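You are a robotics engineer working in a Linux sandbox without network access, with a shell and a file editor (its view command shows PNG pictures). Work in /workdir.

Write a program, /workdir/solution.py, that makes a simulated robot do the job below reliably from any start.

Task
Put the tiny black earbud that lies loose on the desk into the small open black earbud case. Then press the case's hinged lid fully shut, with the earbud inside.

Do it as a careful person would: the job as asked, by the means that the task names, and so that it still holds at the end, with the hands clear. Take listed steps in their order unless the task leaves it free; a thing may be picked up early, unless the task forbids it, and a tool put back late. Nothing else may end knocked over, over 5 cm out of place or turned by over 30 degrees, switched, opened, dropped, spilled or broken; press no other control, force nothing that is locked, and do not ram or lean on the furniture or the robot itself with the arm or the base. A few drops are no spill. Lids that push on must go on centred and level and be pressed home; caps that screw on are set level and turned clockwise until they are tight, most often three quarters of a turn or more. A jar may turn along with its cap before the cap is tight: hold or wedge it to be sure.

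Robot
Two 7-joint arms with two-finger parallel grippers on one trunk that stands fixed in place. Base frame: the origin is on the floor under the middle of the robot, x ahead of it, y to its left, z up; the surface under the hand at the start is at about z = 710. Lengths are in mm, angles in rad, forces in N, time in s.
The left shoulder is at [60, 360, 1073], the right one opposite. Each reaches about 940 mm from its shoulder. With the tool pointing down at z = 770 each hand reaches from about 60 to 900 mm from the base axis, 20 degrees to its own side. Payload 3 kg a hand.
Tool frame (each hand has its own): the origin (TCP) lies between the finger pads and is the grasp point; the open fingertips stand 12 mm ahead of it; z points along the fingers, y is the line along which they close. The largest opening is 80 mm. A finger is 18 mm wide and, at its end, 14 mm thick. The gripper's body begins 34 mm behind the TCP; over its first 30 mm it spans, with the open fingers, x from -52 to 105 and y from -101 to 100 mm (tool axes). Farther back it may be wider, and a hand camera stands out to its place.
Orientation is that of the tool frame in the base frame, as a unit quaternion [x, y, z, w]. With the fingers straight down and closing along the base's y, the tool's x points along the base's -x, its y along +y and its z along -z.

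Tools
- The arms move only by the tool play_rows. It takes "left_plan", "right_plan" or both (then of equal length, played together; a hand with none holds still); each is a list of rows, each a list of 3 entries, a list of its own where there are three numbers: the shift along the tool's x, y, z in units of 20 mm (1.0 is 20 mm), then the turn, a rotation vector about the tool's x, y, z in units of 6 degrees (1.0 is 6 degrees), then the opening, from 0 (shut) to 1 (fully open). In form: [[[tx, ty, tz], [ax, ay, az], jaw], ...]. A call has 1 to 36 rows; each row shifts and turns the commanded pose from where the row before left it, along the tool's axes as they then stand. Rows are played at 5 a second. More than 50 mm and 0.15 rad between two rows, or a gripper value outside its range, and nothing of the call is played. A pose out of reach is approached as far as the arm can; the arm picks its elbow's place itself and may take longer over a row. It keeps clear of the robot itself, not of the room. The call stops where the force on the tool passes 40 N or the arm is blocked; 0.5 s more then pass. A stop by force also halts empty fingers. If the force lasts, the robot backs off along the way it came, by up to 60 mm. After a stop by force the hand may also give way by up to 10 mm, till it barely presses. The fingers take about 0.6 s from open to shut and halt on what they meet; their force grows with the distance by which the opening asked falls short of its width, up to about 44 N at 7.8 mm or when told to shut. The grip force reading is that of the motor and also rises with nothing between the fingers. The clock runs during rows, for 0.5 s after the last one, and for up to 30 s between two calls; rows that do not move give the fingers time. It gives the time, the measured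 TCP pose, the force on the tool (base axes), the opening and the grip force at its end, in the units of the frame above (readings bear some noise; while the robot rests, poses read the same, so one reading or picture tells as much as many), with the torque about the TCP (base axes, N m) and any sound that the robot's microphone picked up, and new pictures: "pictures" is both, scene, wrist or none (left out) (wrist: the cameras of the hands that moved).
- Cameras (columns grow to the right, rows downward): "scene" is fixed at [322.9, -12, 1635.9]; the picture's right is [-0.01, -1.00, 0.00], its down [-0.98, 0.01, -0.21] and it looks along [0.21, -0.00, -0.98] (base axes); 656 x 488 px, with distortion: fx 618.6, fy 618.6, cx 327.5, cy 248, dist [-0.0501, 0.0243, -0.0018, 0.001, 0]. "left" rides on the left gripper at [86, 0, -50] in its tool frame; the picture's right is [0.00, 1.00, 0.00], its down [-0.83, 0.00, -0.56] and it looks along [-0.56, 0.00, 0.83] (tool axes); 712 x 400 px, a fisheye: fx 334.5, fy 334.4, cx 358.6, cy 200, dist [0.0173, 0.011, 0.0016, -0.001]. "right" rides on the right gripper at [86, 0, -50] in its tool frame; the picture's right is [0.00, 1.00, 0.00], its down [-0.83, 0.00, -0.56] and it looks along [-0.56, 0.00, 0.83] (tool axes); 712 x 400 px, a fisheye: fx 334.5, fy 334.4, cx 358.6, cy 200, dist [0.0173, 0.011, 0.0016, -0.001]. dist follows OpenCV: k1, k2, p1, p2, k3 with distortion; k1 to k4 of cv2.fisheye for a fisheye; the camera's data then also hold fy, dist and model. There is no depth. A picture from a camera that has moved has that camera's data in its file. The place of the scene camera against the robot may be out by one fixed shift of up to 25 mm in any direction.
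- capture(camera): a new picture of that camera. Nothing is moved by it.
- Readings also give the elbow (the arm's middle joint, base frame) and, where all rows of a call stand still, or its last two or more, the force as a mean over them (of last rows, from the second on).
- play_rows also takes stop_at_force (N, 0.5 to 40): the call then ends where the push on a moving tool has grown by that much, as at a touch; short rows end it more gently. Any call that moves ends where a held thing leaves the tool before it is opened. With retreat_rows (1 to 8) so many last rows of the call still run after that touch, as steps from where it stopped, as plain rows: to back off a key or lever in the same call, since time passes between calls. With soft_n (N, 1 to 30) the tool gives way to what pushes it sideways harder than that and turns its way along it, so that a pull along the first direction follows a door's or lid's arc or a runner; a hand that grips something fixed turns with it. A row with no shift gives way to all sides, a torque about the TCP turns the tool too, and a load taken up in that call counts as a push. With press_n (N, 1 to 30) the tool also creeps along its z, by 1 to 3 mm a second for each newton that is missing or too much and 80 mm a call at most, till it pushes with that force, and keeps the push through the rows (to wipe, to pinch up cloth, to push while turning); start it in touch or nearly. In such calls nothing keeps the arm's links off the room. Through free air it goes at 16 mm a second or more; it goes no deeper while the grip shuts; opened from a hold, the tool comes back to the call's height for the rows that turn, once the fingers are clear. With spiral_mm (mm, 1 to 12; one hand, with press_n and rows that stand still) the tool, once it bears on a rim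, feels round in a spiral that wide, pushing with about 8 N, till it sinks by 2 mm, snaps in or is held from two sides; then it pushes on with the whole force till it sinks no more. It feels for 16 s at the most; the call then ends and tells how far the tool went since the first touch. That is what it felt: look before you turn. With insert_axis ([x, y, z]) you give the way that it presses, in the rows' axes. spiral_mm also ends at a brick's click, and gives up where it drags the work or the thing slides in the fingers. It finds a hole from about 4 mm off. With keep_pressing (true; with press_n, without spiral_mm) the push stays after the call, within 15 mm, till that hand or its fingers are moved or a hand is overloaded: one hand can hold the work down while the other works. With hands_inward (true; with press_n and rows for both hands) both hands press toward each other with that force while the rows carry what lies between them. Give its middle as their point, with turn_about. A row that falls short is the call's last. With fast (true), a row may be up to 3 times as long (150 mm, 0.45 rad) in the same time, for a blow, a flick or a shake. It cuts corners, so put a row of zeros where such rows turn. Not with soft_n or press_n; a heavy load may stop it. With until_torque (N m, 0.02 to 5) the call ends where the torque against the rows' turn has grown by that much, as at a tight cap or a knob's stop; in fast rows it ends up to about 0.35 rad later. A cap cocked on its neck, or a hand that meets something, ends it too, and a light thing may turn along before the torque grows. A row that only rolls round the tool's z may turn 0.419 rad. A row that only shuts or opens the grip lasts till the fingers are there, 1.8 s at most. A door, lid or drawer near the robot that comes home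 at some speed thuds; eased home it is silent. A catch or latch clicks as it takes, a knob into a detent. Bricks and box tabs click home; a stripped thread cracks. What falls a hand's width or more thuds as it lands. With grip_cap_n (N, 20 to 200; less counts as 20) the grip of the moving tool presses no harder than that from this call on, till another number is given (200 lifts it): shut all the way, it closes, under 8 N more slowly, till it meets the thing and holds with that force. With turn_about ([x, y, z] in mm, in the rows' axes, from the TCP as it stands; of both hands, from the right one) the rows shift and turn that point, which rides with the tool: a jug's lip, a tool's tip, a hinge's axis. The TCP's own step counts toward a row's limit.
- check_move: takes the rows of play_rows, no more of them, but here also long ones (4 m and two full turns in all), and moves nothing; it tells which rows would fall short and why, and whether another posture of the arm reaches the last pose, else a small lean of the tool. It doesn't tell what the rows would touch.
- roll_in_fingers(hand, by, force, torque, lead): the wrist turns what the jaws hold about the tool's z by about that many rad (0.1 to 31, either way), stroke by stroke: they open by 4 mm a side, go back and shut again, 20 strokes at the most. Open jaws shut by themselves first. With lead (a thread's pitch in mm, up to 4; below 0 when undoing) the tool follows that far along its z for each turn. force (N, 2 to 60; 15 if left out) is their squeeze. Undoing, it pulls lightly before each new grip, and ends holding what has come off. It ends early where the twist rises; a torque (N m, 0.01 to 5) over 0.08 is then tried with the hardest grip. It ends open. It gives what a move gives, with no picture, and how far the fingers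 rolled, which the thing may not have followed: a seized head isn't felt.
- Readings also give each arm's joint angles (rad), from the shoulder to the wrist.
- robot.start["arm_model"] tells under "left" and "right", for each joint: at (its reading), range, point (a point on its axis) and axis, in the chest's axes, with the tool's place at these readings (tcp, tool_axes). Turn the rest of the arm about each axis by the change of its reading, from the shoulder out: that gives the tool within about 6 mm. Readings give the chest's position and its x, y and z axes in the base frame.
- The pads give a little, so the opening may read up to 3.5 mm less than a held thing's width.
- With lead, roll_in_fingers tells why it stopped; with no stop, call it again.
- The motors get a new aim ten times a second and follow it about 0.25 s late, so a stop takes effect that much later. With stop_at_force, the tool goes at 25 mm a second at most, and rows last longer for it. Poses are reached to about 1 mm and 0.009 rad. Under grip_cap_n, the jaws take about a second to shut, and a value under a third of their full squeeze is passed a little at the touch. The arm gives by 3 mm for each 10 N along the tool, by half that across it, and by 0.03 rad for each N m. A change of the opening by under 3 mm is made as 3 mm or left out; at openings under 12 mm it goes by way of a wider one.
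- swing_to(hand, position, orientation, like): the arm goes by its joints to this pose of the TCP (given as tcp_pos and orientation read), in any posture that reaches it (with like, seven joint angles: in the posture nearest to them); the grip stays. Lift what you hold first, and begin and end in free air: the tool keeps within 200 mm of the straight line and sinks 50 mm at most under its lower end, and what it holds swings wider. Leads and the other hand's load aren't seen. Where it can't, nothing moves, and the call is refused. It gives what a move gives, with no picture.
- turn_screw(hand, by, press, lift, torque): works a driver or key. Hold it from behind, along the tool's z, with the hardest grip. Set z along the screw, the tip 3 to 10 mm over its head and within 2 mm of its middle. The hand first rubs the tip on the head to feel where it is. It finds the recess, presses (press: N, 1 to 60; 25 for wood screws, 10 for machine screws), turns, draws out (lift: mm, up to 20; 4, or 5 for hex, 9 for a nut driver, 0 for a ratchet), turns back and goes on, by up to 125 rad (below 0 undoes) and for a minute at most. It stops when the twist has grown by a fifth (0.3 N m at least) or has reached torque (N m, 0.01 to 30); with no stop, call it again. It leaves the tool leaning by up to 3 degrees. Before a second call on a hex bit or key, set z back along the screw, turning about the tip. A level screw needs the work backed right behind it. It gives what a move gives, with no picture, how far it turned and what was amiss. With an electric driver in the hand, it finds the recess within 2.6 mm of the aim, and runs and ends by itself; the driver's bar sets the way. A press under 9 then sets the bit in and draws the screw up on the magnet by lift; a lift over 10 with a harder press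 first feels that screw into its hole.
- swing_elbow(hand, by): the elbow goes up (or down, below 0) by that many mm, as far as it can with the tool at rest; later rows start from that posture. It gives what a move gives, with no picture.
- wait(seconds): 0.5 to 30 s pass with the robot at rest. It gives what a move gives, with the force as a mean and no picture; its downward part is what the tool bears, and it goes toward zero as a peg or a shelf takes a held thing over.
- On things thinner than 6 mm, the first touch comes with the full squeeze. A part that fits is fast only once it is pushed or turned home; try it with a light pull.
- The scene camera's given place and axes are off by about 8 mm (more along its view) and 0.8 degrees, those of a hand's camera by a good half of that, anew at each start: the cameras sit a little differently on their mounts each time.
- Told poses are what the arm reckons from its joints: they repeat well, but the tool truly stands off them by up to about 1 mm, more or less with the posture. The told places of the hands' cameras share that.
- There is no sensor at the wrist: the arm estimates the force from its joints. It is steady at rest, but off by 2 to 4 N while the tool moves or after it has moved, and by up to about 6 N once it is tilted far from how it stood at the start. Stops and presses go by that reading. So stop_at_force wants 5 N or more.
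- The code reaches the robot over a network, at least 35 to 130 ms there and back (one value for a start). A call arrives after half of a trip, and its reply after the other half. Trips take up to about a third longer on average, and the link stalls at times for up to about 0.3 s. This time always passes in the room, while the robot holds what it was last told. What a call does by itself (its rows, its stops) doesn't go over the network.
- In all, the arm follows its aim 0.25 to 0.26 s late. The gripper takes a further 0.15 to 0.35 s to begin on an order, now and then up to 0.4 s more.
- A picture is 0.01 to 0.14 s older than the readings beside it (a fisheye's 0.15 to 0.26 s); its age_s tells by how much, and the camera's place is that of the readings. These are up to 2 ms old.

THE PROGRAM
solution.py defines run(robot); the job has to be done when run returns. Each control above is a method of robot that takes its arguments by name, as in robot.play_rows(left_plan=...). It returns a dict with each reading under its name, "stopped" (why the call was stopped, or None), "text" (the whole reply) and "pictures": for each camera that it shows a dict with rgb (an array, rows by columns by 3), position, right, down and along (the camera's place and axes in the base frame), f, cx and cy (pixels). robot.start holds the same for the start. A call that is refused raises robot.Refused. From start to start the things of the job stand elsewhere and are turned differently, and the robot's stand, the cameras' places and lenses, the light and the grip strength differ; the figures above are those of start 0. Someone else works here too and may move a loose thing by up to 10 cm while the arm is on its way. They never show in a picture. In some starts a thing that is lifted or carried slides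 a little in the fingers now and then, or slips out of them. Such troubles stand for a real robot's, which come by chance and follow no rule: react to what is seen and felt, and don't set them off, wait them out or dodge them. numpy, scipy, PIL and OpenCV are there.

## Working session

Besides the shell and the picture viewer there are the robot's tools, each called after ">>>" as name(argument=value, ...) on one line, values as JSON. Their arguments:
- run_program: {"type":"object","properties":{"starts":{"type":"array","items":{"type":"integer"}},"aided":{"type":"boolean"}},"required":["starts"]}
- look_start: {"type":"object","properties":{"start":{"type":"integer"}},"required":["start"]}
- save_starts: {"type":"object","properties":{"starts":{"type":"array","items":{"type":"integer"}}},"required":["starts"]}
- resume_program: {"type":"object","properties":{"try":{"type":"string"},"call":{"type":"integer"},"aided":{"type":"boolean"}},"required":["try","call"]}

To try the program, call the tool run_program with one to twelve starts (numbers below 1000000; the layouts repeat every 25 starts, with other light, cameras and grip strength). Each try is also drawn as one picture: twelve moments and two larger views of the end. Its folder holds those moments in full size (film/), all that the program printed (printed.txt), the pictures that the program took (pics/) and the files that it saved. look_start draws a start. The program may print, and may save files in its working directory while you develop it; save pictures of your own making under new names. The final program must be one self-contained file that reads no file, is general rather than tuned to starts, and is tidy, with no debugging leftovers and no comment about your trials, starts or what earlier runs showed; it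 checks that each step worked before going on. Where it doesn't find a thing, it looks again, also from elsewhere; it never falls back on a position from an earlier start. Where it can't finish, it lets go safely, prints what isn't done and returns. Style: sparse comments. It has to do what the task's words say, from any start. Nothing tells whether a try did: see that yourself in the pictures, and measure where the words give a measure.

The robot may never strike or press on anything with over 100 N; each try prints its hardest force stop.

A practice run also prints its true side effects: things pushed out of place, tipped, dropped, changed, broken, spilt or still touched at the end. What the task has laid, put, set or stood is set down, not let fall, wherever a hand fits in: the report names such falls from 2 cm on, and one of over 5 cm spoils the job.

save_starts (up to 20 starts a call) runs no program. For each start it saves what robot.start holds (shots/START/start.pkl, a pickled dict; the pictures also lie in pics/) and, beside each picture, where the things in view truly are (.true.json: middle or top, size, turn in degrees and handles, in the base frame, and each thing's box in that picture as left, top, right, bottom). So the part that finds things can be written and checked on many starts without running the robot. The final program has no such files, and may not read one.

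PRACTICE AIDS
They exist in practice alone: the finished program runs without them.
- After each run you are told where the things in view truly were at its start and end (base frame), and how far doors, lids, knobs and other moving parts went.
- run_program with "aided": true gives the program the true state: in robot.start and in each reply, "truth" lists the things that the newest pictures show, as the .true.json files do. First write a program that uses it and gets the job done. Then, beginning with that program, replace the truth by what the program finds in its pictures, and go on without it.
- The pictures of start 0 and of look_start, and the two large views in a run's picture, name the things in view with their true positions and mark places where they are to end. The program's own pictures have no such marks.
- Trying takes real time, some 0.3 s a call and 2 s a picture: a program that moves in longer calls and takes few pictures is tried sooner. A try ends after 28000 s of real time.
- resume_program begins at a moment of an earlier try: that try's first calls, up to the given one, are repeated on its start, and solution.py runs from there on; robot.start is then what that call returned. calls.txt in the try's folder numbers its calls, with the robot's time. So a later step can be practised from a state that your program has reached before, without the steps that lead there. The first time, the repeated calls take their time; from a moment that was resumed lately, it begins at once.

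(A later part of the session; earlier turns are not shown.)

```bash
cd /workdir; ls; ls dev src; wc -l src/*; cat dev/build.sh; cat src/a_geometry.py
```

```text
dev
dev_a.png
pics
runs
shots
solution.py
src
src_bak5
start0
summ.py
dev:
aided.py
build.sh
c1.py
c10.py
c11.py
c12.py
c13.py
c14.py
c15.py
c16.py
c2.py
c3.py
c4.py
c5.py
c6.py
c7.py
c8.py
c9.py
calib.pkl
cam.py
d.sh
d1.pkl
d_plan_via.bak
e1.py
e2.py
e3.py
fake.py
feas.py
feas2.py
feas3.py
fit0.py
g1.py
g2.py
g3.py
glint.pkl
kin0.py
lib0.py
log1.pkl
log2.pkl
log3.pkl
m1.py
m2.py
mk.sh
mounts.pkl
rec.py
rep.py
s1.py
s2.py
s3.py
sheet.py
sim.py
t1.py
t10.py
t11.py
t12.py
t2.py
t3.py
t4.py
t5.py
t6.py
t7.py
t8.py
t9.py
v1.py
v10.py
v2.py
v3.py
v4.py
v5.py
v6.py
v7.py
v8.py
v9.py
vl.py
x_drop.py
x_lid.py
x_lid2.py
x_lid3.py
x_lid4.py
z1.py

src:
a_geometry.py
b_vision.py
c_arm.py
d_plan.py
e_job.py
  272 src/a_geometry.py
  312 src/b_vision.py
  127 src/c_arm.py
  416 src/d_plan.py
  334 src/e_job.py
 1461 total
#!/bin/bash
cd /workdir
case $1 in
 aided) cat src/a_geometry.py src/c_arm.py src/d_plan.py src/e_job.py dev/aided.py > solution.py;;
 rec) cat src/a_geometry.py src/b_vision.py src/c_arm.py src/d_plan.py src/e_job.py dev/rec.py > solution.py;;
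 final) cat src/a_geometry.py src/b_vision.py src/c_arm.py src/d_plan.py src/e_job.py > solution.py;;
esac
wc -l solution.py
"""Put the loose earbud into its open case, then press the lid shut.

Lengths are in mm and angles in degrees. The place of a thing is [x, y, z, yaw], with the lid's
angle added for the case. A hand pose is [x, y, z, yaw, pitch, opening].
"""
import functools
import itertools

import cv2
import numpy as np
from scipy import ndimage, optimize, signal, sparse, spatial
from scipy.spatial.transform import Rotation

DESK = 710.0
MAT = 4.0

CASE_HALF = np.array([32.65, 17.65])
CASE_CORNER, CASE_WALL, CASE_FLOOR, CASE_RIM = 14.0, 2.4, 3.5, 20.0
HINGE = np.array([0.0, 17.2, CASE_RIM])
LID, LID_LENGTH, LID_OPEN = 12.3, 36.0, 100.0
UPRIGHT, LEANING = 58, 48  # a lid that stands steeper than the first is drawn over to the second
BUD_RADIUS, BUD_HEIGHT = 9.0, 12.0

PITCHES = np.arange(-48, 49, 6)
RELEASE = 5.0  # the jaws open by this much to let go inside the case
ROOMY, TIGHT, GRAZING = 22.0, 7.0, 3.0  # distances from the furniture: wanted, usual least, last resort

SPAN = np.array([1, 1, 1, 2.7, 3, 0.3])
REGRIP, BARRED = 35, 1e6  # costs, as the planner counts them
RANDOM = np.random.default_rng(0)


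class Retry(Exception):
    """A step did not work; look again and start it anew."""


class OutOfReach(Retry):
    """The working hand has no safe way to do a step."""


# ---------------------------------------------------------------- geometry

def unit(v):
    return v / np.linalg.norm(v, axis=-1, keepdims=True)


def wrap(angle, period=360):
    return (angle + period / 2) % period - period / 2


def combine(*choices):
    return np.stack(np.meshgrid(*choices, indexing="ij"), -1).reshape(-1, len(choices)).astype(float)


def heading(angle):
    return np.stack([np.cos(np.radians(angle)), np.sin(np.radians(angle))], -1)


def turn(axis, angle):
    c, s = heading(angle)
    return np.array([[c, -s, 0], [s, c, 0], [0, 0, 1]] if axis == "z" else [[1, 0, 0], [0, c, -s], [0, s, c]])


def to_world(points, place):
    return points @ turn("z", place[3]).T + place[:3]


def to_local(points, place):
    return (points - place[:3]) @ turn("z", place[3])


def attach(poses, place):
    """Poses given in a thing's frame, in the base frame."""
    return np.concatenate([to_world(poses[..., :3], place), poses[..., 3:] + [place[3], 0, 0]], -1)


def tool_axes(pose):
    yaw, pitch = np.radians(pose[..., 3]), np.radians(pose[..., 4])
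    c, s, level, lean = np.cos(yaw), np.sin(yaw), np.cos(pitch), np.sin(pitch)
    columns = ([-c * level, -s * level, lean], [-s, c, 0 * c], [-c * lean, -s * lean, -level])
    return np.stack([np.stack(column, -1) for column in columns], -1)


def shifted(poses, by):
    return poses + np.concatenate([by, np.zeros_like(by)], -1)


def raised(poses, by):
    return poses + [0, 0, by, 0, 0, 0]


def opened(poses, opening):
    return poses * [1, 1, 1, 1, 1, 0] + [0, 0, 0, 0, 0, opening]


def span(a, b):
    """About how far the hand's outer parts go between two poses."""
    return np.linalg.norm((b - a) * SPAN, axis=-1)


def between(path, step):
    """Evenly spaced poses along the path or paths, without the first."""
    legs = [np.linspace(a, b, int(span(a, b).max(initial=0) // step) + 2)[1:] for a, b in zip(path[:-1], path[1:])]
    return np.concatenate([np.asarray(path)[:0], *legs])


def box_points(low, high, step):
    points = combine(*(np.linspace(a, b, int((b - a) / step) + 2) for a, b in zip(low, high)))
    return points[((points == low) | (points == high)).any(1)]


def circle(radius, z, count):
    angle = np.linspace(0, 2 * np.pi, count, endpoint=False)
    return np.c_[radius * np.cos(angle), radius * np.sin(angle), np.full(count, z)]


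def box_gap(points, low, high, corner=0.0):
    """Signed distance from a box whose upright edges are rounded."""
    x, y, z = np.moveaxis(np.maximum(np.subtract(low, points), np.subtract(points, high)), -1, 0)
    return edge_gap(edge_gap(x + corner, y + corner) - corner, z)


def rod_gap(points, a, b, radius, far_radius=None):
    length = np.linalg.norm(np.subtract(b, a))
    offset = points - a
    along = offset @ np.subtract(b, a) / length
    across = np.sqrt(np.maximum((offset ** 2).sum(-1) - along ** 2, 0))
    across -= np.interp(along, [0, length], [radius, far_radius or radius])
    return edge_gap(across, np.maximum(-along, along - length))


def edge_gap(a, b):
    return np.hypot(np.maximum(a, 0), np.maximum(b, 0)) + np.minimum(np.maximum(a, b), 0)


def lid_gap(points, case):
    shut = (to_local(points, case) - HINGE) @ turn("x", -case[4]) + HINGE
    return box_gap(shut, [-CASE_HALF[0], HINGE[1] - LID_LENGTH, CASE_RIM], [*CASE_HALF, CASE_RIM + LID], CASE_CORNER)


def case_gap(points, case):
    gap = np.linalg.norm(points - case[:3], axis=-1) - 75
    near = gap < 30
    local, inner = to_local(points[near], case), CASE_HALF - CASE_WALL
    body = np.maximum(box_gap(local, [*-CASE_HALF, 0], [*CASE_HALF, CASE_RIM], CASE_CORNER),
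                      -box_gap(local, [*-inner, CASE_FLOOR], [*inner, 99], CASE_CORNER - CASE_WALL))
    gap[near] = np.minimum(body, lid_gap(points[near], case))
    return gap


def bud_gap(points, bud):
    return rod_gap(points, bud[:3], bud[:3] + [0, 0, BUD_HEIGHT], BUD_RADIUS)


# ---------------------------------------------------------------- the hand's shape, in the tool frame

def marked(points, side):
    """Points with a fourth entry: 1 or -1 on a finger, 0 where they don't move with the jaws."""
    return np.c_[points * [1, side or 1, 1], np.full(len(points), side)]


FINGER_TIP = box_points([-8.75, 0, -4.6], [8.75, 14.3, 12], 4.5)
FINGER_LINK = np.array([(x, 12 + out * 10 + y, -4.6 - back) for x, y, back, out in
                        ((x, y, back, min(back / 16.4, 1)) for x, y, back in
                         box_points([-10.5, -4, 3], [10.5, 4.5, 29], 7))])
FINGERS = np.vstack([marked(part, side) for side in (1, -1) for part in (FINGER_TIP, FINGER_LINK)])
TIP_SKIN = np.vstack([marked(box_points([-8.75, 0, -4.6], [8.75, 14.3, 12], 0.8), side) for side in (1, -1)])
PALM = marked(np.vstack([
    box_points([-21, -102, -118], [21, 102, -34], 17),
    box_points([-53, -17, -85], [-30, 17, -47], 18),
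    box_points([72, -15, -85], [106, 15, -50], 18),
    box_points([-22, -92, -160], [22, -45, -118], 24),
    np.linspace([25, 0, -103], [75, 0, -80], 5),
    circle(33, -95, 10),
    *(circle(45, z, 14) for z in range(-112, -300, -22))]), 0)
HAND = np.vstack([FINGERS, PALM])
CAMERA, SIGHT = np.array([86, 0, -50]), np.array([-0.56, 0, 0.83])


def placed(shape, poses):
    axes = np.swapaxes(tool_axes(poses), -1, -2)
    spread = shape[:, 3:] * (poses[..., None, 5:] / 2 * axes[..., 1:2, :])
    return shape[:, :3] @ axes + spread + poses[..., None, :3]


def least(gap, shape, poses):
    """The smallest gap of any point of the shape, for each pose."""
    flat = poses.reshape(-1, 6)
    gaps = [gap(placed(shape, flat[i:i + 200])).min(1) for i in range(0, len(flat), 200)]
    return np.concatenate(gaps or [[]]).reshape(poses.shape[:-1])


def tip_drop(pitch):
    """How far the lowest corner of a finger lies under the TCP."""
    return 12 * np.cos(np.radians(pitch)) + 8.75 * np.abs(np.sin(np.radians(pitch)))


def held_bud(pitch):
    """The earbud's points in the tool frame after a grip at that pitch."""
    points = np.vstack([circle(BUD_RADIUS - inset, z, 8) for z, inset in ((0, 2), (3, 0.5), (9, 0.5), (BUD_HEIGHT, 2))])
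    return marked((points - [0, 0, 1.5 + tip_drop(pitch)]) @ tool_axes(np.array([0, 0, 0, 0, pitch])), 0)


# ---------------------------------------------------------------- the workstation

class Room:
    """The desk and what stands on it, laid out from the near left corner of its mat."""

    FRONT, LEFT, MAT_DEPTH = -4.5, 397.5, 338.5
    MIC = np.array([121.5, 216.5, 149.5])
    MIC_AXIS = np.array([-0.385, -0.894, -0.232])
    CELL, FIRST_CELL = 8.0, np.array([-400, -480, -10])

    def __init__(self, corner):
        self.corner = corner
        cells = np.moveaxis(np.indices((135, 150, 85)), 0, -1) * self.CELL + self.FIRST_CELL
        self.field = np.array([self.furniture(layer) for layer in cells], np.float32)

    def furniture(self, p):
        mic, axis = self.MIC, self.MIC_AXIS
        return np.min([
            rod_gap(p, mic + 75 * axis, mic + 63 * axis, 21, 28),
            rod_gap(p, mic + 63 * axis, mic - 65 * axis, 28),
            rod_gap(p, mic - 60 * axis, mic - 130 * axis, 20),
            rod_gap(p, [157, 310, 178], [258, 357, 174], 19),  # the microphone's boom
            rod_gap(p, [33, 325, 90], [248, 352, 115], 15),
            rod_gap(p, [33, 325, 0], [33, 325, 110], 20),
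            rod_gap(p, [248, 352, 90], [248, 352, 195], 20),
            box_gap(p, [-18, 285, -20], [65, 361, 20]),
            rod_gap(p, [318.5, 98.5, 0], [318.5, 98.5, 172], 31, 42),  # tumbler
            box_gap(p, [160, 385, -20], [255, 570, 192]),  # headset
            box_gap(p, [2, -600, -20], [228, -162, 28]),  # keyboard
            box_gap(p, [342, -900, -20], [800, 22, 165]),  # phone, monitors and their riser
            box_gap(p, [362, -900, -20], [800, 152, 100]),
            box_gap(p, [447, -900, 220], [800, 158, 700]),
            box_gap(p, [455, 220, -20], [800, 370, 280])], 0)  # lamp

    def gap(self, points):
        cells = np.moveaxis((to_local(points, self.corner) - self.FIRST_CELL) / self.CELL, -1, 0)
        return ndimage.map_coordinates(self.field, cells, order=1, mode="nearest", prefilter=False)

    def mat_gap(self, points):
        return box_gap(to_local(points, self.corner), [0, -900, -400], [self.MAT_DEPTH, 0, MAT], 8)

    def ground_gap(self, points):
        """Distance from the desk top, the mat and the robot's own shelf."""
        gap = points[..., 2] - DESK
        low = gap < 60
        desk = edge_gap(gap[low], -3 - self.from_edge(points[low]))
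        shelf = box_gap(points[low], [-500, -900, 0], [185, 900, 742])
        gap[low] = np.min([desk, self.mat_gap(points[low]), shelf], 0)
        return gap

    def sky(self, place):
        """How much room there is above a place."""
        return self.gap(place[:3] + np.outer([70, 110, 150, 190], [0, 0, 1])).min()

    def bay(self):
        """Points of the bare desk with plenty of room above them."""
        points = to_world(combine(range(40, 180, 10), range(45, 200, 10), [0]), self.corner)
        return points[[self.sky(point) > 62 for point in points], :2]

    def from_mat_edge(self, points):
        return np.abs(self.mat_gap(points * [1, 1, 0] + [0, 0, DESK - 200]))

    def level(self, points):
        return DESK + MAT * (self.mat_gap(points * [1, 1, 0] + [0, 0, DESK]) < 0)

    def from_edge(self, points):
        local = to_local(points, self.corner)
        return np.minimum(local[..., 0] - self.FRONT, self.LEFT - local[..., 1])
```

```bash
cd /workdir; cat src/b_vision.py
```

```text
# ---------------------------------------------------------------- what things look like

def slab(half, corner, levels):
    """The corners of a rounded box, from pairs of height and inset."""
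    angle = (np.arange(4)[:, None] * 90 + np.linspace(0, 90, 7)).ravel()
    middle = np.repeat([[1, 1], [-1, 1], [-1, -1], [1, -1]], 7, 0) * (np.array(half) - corner)
    return np.vstack([np.c_[middle + (corner - inset) * heading(angle), np.full(28, z)] for z, inset in levels])


CASE_BODY = slab(CASE_HALF, CASE_CORNER, [(0, 3), (4.3, 0), (18.4, 0), (CASE_RIM, 0.5)])
CASE_LID = slab(CASE_HALF, CASE_CORNER, [(22.7, 1.5), (23.7, 0), (30.2, 0), (32.65, 3.1)])
BUD_BODY = slab([8.55, 7.05], 5.7, [(0, 1.5), (2, 0), (8, 0), (10, 1.5)])
BUD_TIP = slab([3.8, 3.8], 3.8, [(6.5, 3), (7.5, 1.1), (10.2, 0), (12.9, 1.1), (13.9, 3)]) + [6, 4.1, 0]


def case_parts(case):
    lid = (CASE_LID - HINGE) @ turn("x", max(case[4], -8)) + HINGE
    return [to_world(part, case) for part in (CASE_BODY, lid)]


def bud_parts(bud):
    return [to_world(part, bud) for part in (BUD_BODY, BUD_TIP)]


def silhouette(parts, step, view, place):
    """The outline of a thing made of convex parts: its points, as a function of the place, and their normals."""
    offsets = [part - view.eye() for part in parts(place)]
    sight = np.vstack(offsets).mean(0)
    right = unit(np.cross(sight, view.axes[1]))
    frame = np.array([right, np.cross(unit(sight), right)])
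    flats = [(part @ frame.T * (sight @ sight / np.maximum(part @ sight, 1))[:, None]) for part in offsets]
    hulls = [spatial.ConvexHull(flat) for flat in flats]
    picks, first, weights, normals = np.eye(sum(map(len, flats))), 0, [], []
    for flat, hull in zip(flats, hulls):
        a, b = hull.vertices, np.roll(hull.vertices, -1)
        sides = flat[b] - flat[a]
        marks = np.r_[0, np.cumsum(np.linalg.norm(sides, axis=1))]
        side, share = np.divmod(np.interp(np.linspace(0, marks[-1], int(min(marks[-1] / step, 200)), endpoint=False),
                                          marks, range(len(marks))), 1)
        side, share = side.astype(int), share[:, None]
        points, outward = flat[a[side]] + share * sides[side], unit(sides[side, ::-1] * [1, -1])
        bare = np.all([((points + way * outward) @ other.equations[:, :2].T + other.equations[:, 2]).max(1) > 0
                       for other in hulls if other is not hull for way in (0.3, step, 2 * step)], 0)
        weights.append((picks[first + a[side]] * (1 - share) + picks[first + b[side]] * share)[bare])
        normals.append(outward[bare] @ frame)
        first += len(flat)
    weights = np.vstack(weights)
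    return lambda moved: weights @ np.vstack(parts(moved)), np.vstack(normals)


case_outline = functools.partial(silhouette, case_parts, 2.5)
bud_outline = functools.partial(silhouette, bud_parts, 1.2)


def straight(edges):
    """Points and normals along edges given as (start, end, normal, number of points)."""
    return (np.vstack([np.linspace(a, b, count) for a, b, _, count in edges]),
            np.vstack([np.tile(normal, (count, 1)) for *_, normal, count in edges]))


MAT_EDGES = [((14, 0, MAT), (Room.MAT_DEPTH - 14, 0, MAT), (0, 1, 0), 50),
             ((0, -14, MAT), (0, -130, MAT), (-1, 0, 0), 20),
             ((Room.MAT_DEPTH, -14, MAT), (Room.MAT_DEPTH, -100, MAT), (1, 0, 0), 20)]
DESK_EDGES = [((Room.FRONT, 10, 0), (Room.FRONT, 270, 0), (1, 0, 0), 50),
              ((80, Room.LEFT, 0), (330, Room.LEFT, 0), (0, -1, 0), 15)]
PAD_EDGES = [((8.75, 9.5, -3), (8.75, 9.5, 9), (0, 1, 0), 10),
             ((8.75, 3.5, 10.2), (8.75, 8, 10.2), (0, 0, 1), 6),
             ((-8.75, 3.5, -5.3), (-8.75, 7, -5.3), (-1, 0, 0), 4)]


def flat_outline(edges, view, corner):
    points, normals = straight(edges)
    points[:, 2] *= ((to_local(view.eye(), corner) - points) * normals).sum(1) < 0
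    return functools.partial(to_world, points), normals @ turn("z", corner[3]).T


mat_outline = functools.partial(flat_outline, MAT_EDGES)
desk_outline = functools.partial(flat_outline, MAT_EDGES + DESK_EDGES)


def pad_outline(view, _=None):
    """The edges of the dark finger pads."""
    points, normals = straight(PAD_EDGES)
    points[:, 1] += view.opening / 2
    points, normals = (np.vstack([part, part * [1, -1, 1]]) @ view.tool.T for part in (points, normals))
    return lambda _=None: points + view.tcp, normals


# ---------------------------------------------------------------- a hand camera's picture

class View:
    """The mount is the camera's error against its given place: a shift and a turn in the tool frame."""

    MOUNT_PLAY = np.array([5, 5, 5, 0.4, 0.4, 0.4])

    def __init__(self, picture, tcp, tool, opening, mount, laden=False):
        self.tcp, self.tool, self.opening, self.mount, self.laden = tcp, tool, opening, mount, laden
        self.axes = np.array([picture[name] for name in ("right", "down", "along")], float)
        self.focus, self.centre = np.array([picture["f"], picture["fy"]]), np.array([picture["cx"], picture["cy"]])
        self.lens = np.r_[np.array(picture["dist"])[::-1], 1]
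        self.grey = cv2.GaussianBlur(np.asarray(picture["rgb"], np.float32)[..., :2].mean(2), (0, 0), 0.7)
        self.shades = np.log(self.grey + 6)
        self.clear = None

    def eye(self, mount=None):
        return self.tcp + self.tool @ (CAMERA + (self.mount if mount is None else mount)[:3])

    def project(self, points, mount=None):
        mount = self.mount if mount is None else mount
        axes = self.axes @ Rotation.from_rotvec(self.tool @ mount[3:], degrees=True).as_matrix().T
        rays = (points - self.eye(mount)) @ axes.T
        radius = np.hypot(rays[..., :1], rays[..., 1:2]) + 1e-9
        angle = np.minimum(np.arctan2(radius, rays[..., 2:]), 1.5)
        return self.centre + self.focus * rays[..., :2] * (angle * np.polyval(self.lens, angle ** 2) / radius)

    def mask(self, room, parts=()):
        """Leave out the pixels that show the lens's rim, the hand, the furniture or these convex parts."""
        size = self.grey.shape[::-1]
        spread = (np.dstack(np.meshgrid(*(np.arange(2, side, 5) for side in size))) - self.centre) / self.focus
        radius, angles = np.linalg.norm(spread, axis=-1, keepdims=True) + 1e-9, np.linspace(0, 1.5, 50)
        angle = np.interp(radius, angles * np.polyval(self.lens, angles ** 2), angles)
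        clear = angle[..., 0] < 1.04
        if room is not None:
            rays = np.dstack([spread / radius * np.sin(angle), np.cos(angle)]) @ self.axes
            far = (self.eye()[2] - DESK) / np.maximum(-rays[..., 2:], 0.2)
            clear &= np.all([room.gap(self.eye() + rays * far * share) > 3 for share in np.linspace(0.05, 1, 36)], 0)
        clear = cv2.resize(clear.astype(np.uint8), size, interpolation=cv2.INTER_NEAREST)
        tip = box_points([-8.75, -1.5, -4.6], [8.75, 14.3, 11], 20)
        link = np.array([(x, y + out, z) for x in (-9, 9) for y in (7, 15) for z, out in ((-4.6, 0), (-24, 16), (-40, 16))])
        hand = [(part + [0, self.opening / 2, 0]) * [1, side, 1] for part in (tip, link) for side in (1, -1)]
        hand += [box_points([-12, -9, -6], [12, 9, 15], 30)] * self.laden
        for part in [*parts, *(part @ self.tool.T + self.tcp for part in hand)]:
            cv2.fillConvexPoly(clear, cv2.convexHull(self.project(part).astype(np.int32)), 0)
        self.clear = cv2.erode(clear, np.ones((5, 5), np.uint8), borderValue=0) > 0
        return self

    def shows(self, pixels):
        columns, rows = np.moveaxis(np.clip(pixels.round(), 0, np.array(self.grey.shape[::-1]) - 1).astype(int), -1, 0)
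        return self.clear[rows, columns]

    def shade(self, points, masked=True):
        """The logarithm of the brightness at the points, NaN where the picture doesn't show them."""
        pixels = self.project(points)
        shades = ndimage.map_coordinates(self.shades, np.moveaxis(pixels, -1, 0)[::-1], order=1, cval=np.nan)
        return np.where(self.shows(pixels), shades, np.nan) if masked else shades

    def scale(self, points):
        """Pixels per mm."""
        return self.focus[0] / np.linalg.norm(points - self.eye(), axis=-1).mean()

    def edges(self, points, normals, reach):
        """The steepest rise in brightness along each normal: its pixel, its direction and whether it is distinct."""
        pixels = self.project(points)
        across = unit(self.project(points + 0.1 * normals) - pixels + 1e-9)
        ways = np.arange(-reach - 1, reach + 1.1, 0.25)
        lines = pixels[:, None] + ways[:, None] * across[:, None]
        grey = ndimage.map_coordinates(self.grey, np.moveaxis(lines, -1, 0)[::-1], order=1) + 6
        rise = (grey[:, 8:] - grey[:, :-8]) / np.sqrt(grey[:, 8:] + grey[:, :-8])
        best, rows = rise.argmax(1), np.arange(len(points))
        distinct = (best > 0) & (best < rise.shape[1] - 1) & (grey[rows, best + 8] > 1.15 * grey[rows, best])
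        return lines[rows, best + 4], across, distinct


# ---------------------------------------------------------------- fitting shapes to pictures

NO_SHIFT = np.zeros((1, 3))


def contrast(view, points, normals, margin, masked=True):
    """For each outline point, from -1 to 1: whether it is dark on its inner side; NaN where it isn't seen."""
    outer, inner = (view.shade(points + side * margin * normals, masked) for side in (1, -1))
    return np.tanh((outer - inner) / 0.4)


def polls(views, outline, place, shifts, margin):
    """For each view: the contrast along an outline at each shift from the place, and each point's share in its area."""
    for view in views:
        points, normals = outline(view, place)
        points = points(place)
        yield (contrast(view, points + shifts[:, None], normals, max(margin, 1.5 / view.scale(points))),
               ((points - points.mean(0)) * normals).sum(1))


def match(*trial, needed=0.5):
    """How well an outline fits the pictures: 1 at best, less where not the needed part of it is seen."""
    total, seen = np.sum([np.mean([np.nan_to_num(votes), np.isfinite(votes)], -1) for votes, _ in polls(*trial)], 0)
    return total / np.maximum(seen + 0.05, needed)


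def evidence(*trial):
    """How much dark an outline explains, so that a whole thing wins over a part of it."""
    return sum(np.nansum((votes - 0.35) * shares, 1) for votes, shares in polls(*trial))


def sweep(views, outline, places, reach, step, measure=match):
    """The best fit on a grid round each of the places, the best first."""
    ways = np.arange(-reach, reach + 0.1, step)
    shifts = combine(ways, ways, [0])
    scores = np.array([measure(views, outline, place, shifts, step) for place in places])
    fits = np.array(places)
    fits[:, :3] += shifts[scores.argmax(1)]
    return fits[np.argsort(-scores.max(1))]


def refine(views, things, reaches, free_mount=False):
    """Draw outlines onto the edges near them. Each thing is (outline, place, play); returns the places.

    The views share one mount, which may be fitted along with them.
    """
    mount = views[0].mount
    values = np.concatenate([mount, *(place for _, place, _ in things)])
    play = np.concatenate([View.MOUNT_PLAY * free_mount, *(play for *_, play in things)])
    free, prior = play > 0, np.r_[np.zeros(6), values[6:]]
    cuts = np.cumsum([6, *(len(place) for _, place, _ in things)])[:-1]

    def residuals(guess, targets):
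        values[free] = guess
        error, *places = np.split(values, cuts)
        return np.concatenate([(guess - prior[free]) / play[free] / 2, *(
            ((view.project(points(places[number])[used], error) - pixels) * across).sum(1)
            for view, number, points, used, pixels, across in targets)])

    for reach in reaches:
        targets = []
        for view in views:
            for number, ((outline, _, _), place) in enumerate(zip(things, np.split(values, cuts)[1:])):
                points, normals = outline(view, place)
                pixels, across, used = view.edges(points(place), normals, max(reach * view.scale(points(place)), 2))
                used &= view.shows(pixels) | (outline is pad_outline)
                targets.append((view, number, points, used, pixels[used], across[used]))
        values[free] = optimize.least_squares(residuals, values[free], args=(targets,), x_scale=play[free],
                                              loss="cauchy", f_scale=max(reach / 2, 0.5), max_nfev=8).x
        mount[:] = values[:6]
    return np.split(values, cuts)[1:]


def calibrate(views, room):
    """Fit the camera's mount to the finger pads and the mat; returns the score and the mat's corner."""
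    shifts = combine(*[np.arange(-13.2, 13.3, 1.2)] * 3)
    score = -((shifts / View.MOUNT_PLAY[:3]) ** 2).sum(1) / 2
    views[0].mount[:] = 0
    for view in views:
        points, normals = pad_outline(view)
        score += np.nansum(contrast(view, points() - (shifts @ view.tool.T)[:, None], normals, 0.8, masked=False), 1)
    views[0].mount[:3] = shifts[score.argmax()]
    corner = sweep([view.mask(room) for view in views], desk_outline, [room.corner], 30, 2)[0]
    things = [(pad_outline, [], []), (mat_outline, corner, [5, 5, 0, 0.3])]
    corner = refine(views, things, (4, 2.5, 1.5, 1), free_mount=True)[1]
    return match(views, desk_outline, corner, NO_SHIFT, 2)[0], corner


def spots(views, room, radius, margin, height):
    """Where something dark of about that size lies on the desk, the likeliest first."""
    ring = circle(1, 0, 16)
    grid = to_world(combine(range(0, 345, 3), range(-150, 390, 3), [height]), room.corner).reshape(115, -1, 3)
    votes = np.concatenate([np.fmin(*np.split(contrast(view, grid[:, :, None] + radius * ring, ring, margin), 2, -1))
                            for view in views], -1)
    score = np.nansum(votes, -1) / np.maximum(np.isfinite(votes).sum(-1), 8) * (room.gap(grid) > radius / 2)
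    score = ndimage.gaussian_filter(score, radius / 9)
    peaks = (score == ndimage.maximum_filter(score, radius // 2 + 3)) & (score > 0.1)
    return [np.r_[spot[:2], room.level(spot)] for spot in grid[peaks][np.argsort(-score[peaks])[:6]]]


def fit(views, outline, seeds, turns, reach, step, play):
    """The best fit at the seeds, turned in any of these ways, as (score, place)."""
    best = 0, None
    for seed in seeds:
        places = [refine(views, [(outline, place, play)], (2 * step, step, 1, 0.7))[0]
                  for place in sweep(views, outline, [np.r_[seed, way] for way in turns], reach, step, evidence)[:10]]
        place = max(places, key=lambda place: evidence(views, outline, place, NO_SHIFT, 1)[0])
        score = match(views, outline, place, NO_SHIFT, 1, needed=0.75)[0]
        best = (score, place) if score > best[0] else best
        if score > 0.8:
            break
    return best


def find_case(views, room):
    seeds = spots([view.mask(room) for view in views], room, 32, 22, 14)[:3]
    return fit(views, case_outline, seeds, combine(range(0, 360, 15), range(0, 101, 20)), 28, 4, [5, 5, 0, 8, 10])


def find_bud(views, room, case):
    seeds = spots([view.mask(room, case_parts(case)) for view in views], room, 9, 6, 6)
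    return fit(views, bud_outline, seeds, range(0, 360, 30), 4, 1, [3, 3, 0, 20])


def slip(view, outline, place):
    """How well a thing fits at about its place, how much better farther off, and the slight shift that suits it."""
    shifts = combine(*[np.arange(-18, 18.1, 0.75)] * 2, [0])
    scores = match([view], outline, place, shifts, 1)
    best = np.argmax(scores - 0.015 * (shifts ** 2).sum(1))
    return scores[best], scores.max() - scores[best], shifts[best]


def askew(view, pitch):
    """By how much the held earbud is clearly off its seat between the fingers, across the line of sight."""
    middle = view.tcp + view.tool @ held_bud(pitch)[:, :3].mean(0)
    across, shifts = unit(np.cross(middle - view.eye(), view.tool[:, 1])), np.arange(-12, 13)
    shades = view.shade(middle + np.add.outer([-12, 12, -6, 6], shifts)[..., None] * across, masked=False)
    votes = np.nan_to_num(np.tanh((np.fmin(*shades[:2]) - np.fmax(*shades[2:])) / 0.4))
    return abs(shifts[np.argmax(votes - 0.04 * np.abs(shifts))])


def filled(view, case):
    """How well the earbud's outline fits something lighter in the dark of the open case."""
    shifts = to_world(combine(np.arange(-22, 22.1, 1.2), np.arange(-8.4, 8.5, 1.2), [CASE_FLOOR]), case) - case[:3]
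    shaded = case_gap(case[:3] + shifts + [0, 0, 8] + np.multiply.outer(range(0, 70, 2), unit(view.eye() - case[:3])), case)
    shifts, view = shifts[(shaded > 2).all(0)], view.mask(None)
    return max(-match([view], bud_outline, np.r_[case[:3], yaw], shifts, 1.5, needed=1).min(initial=0)
               for yaw in range(0, 360, 20))
```

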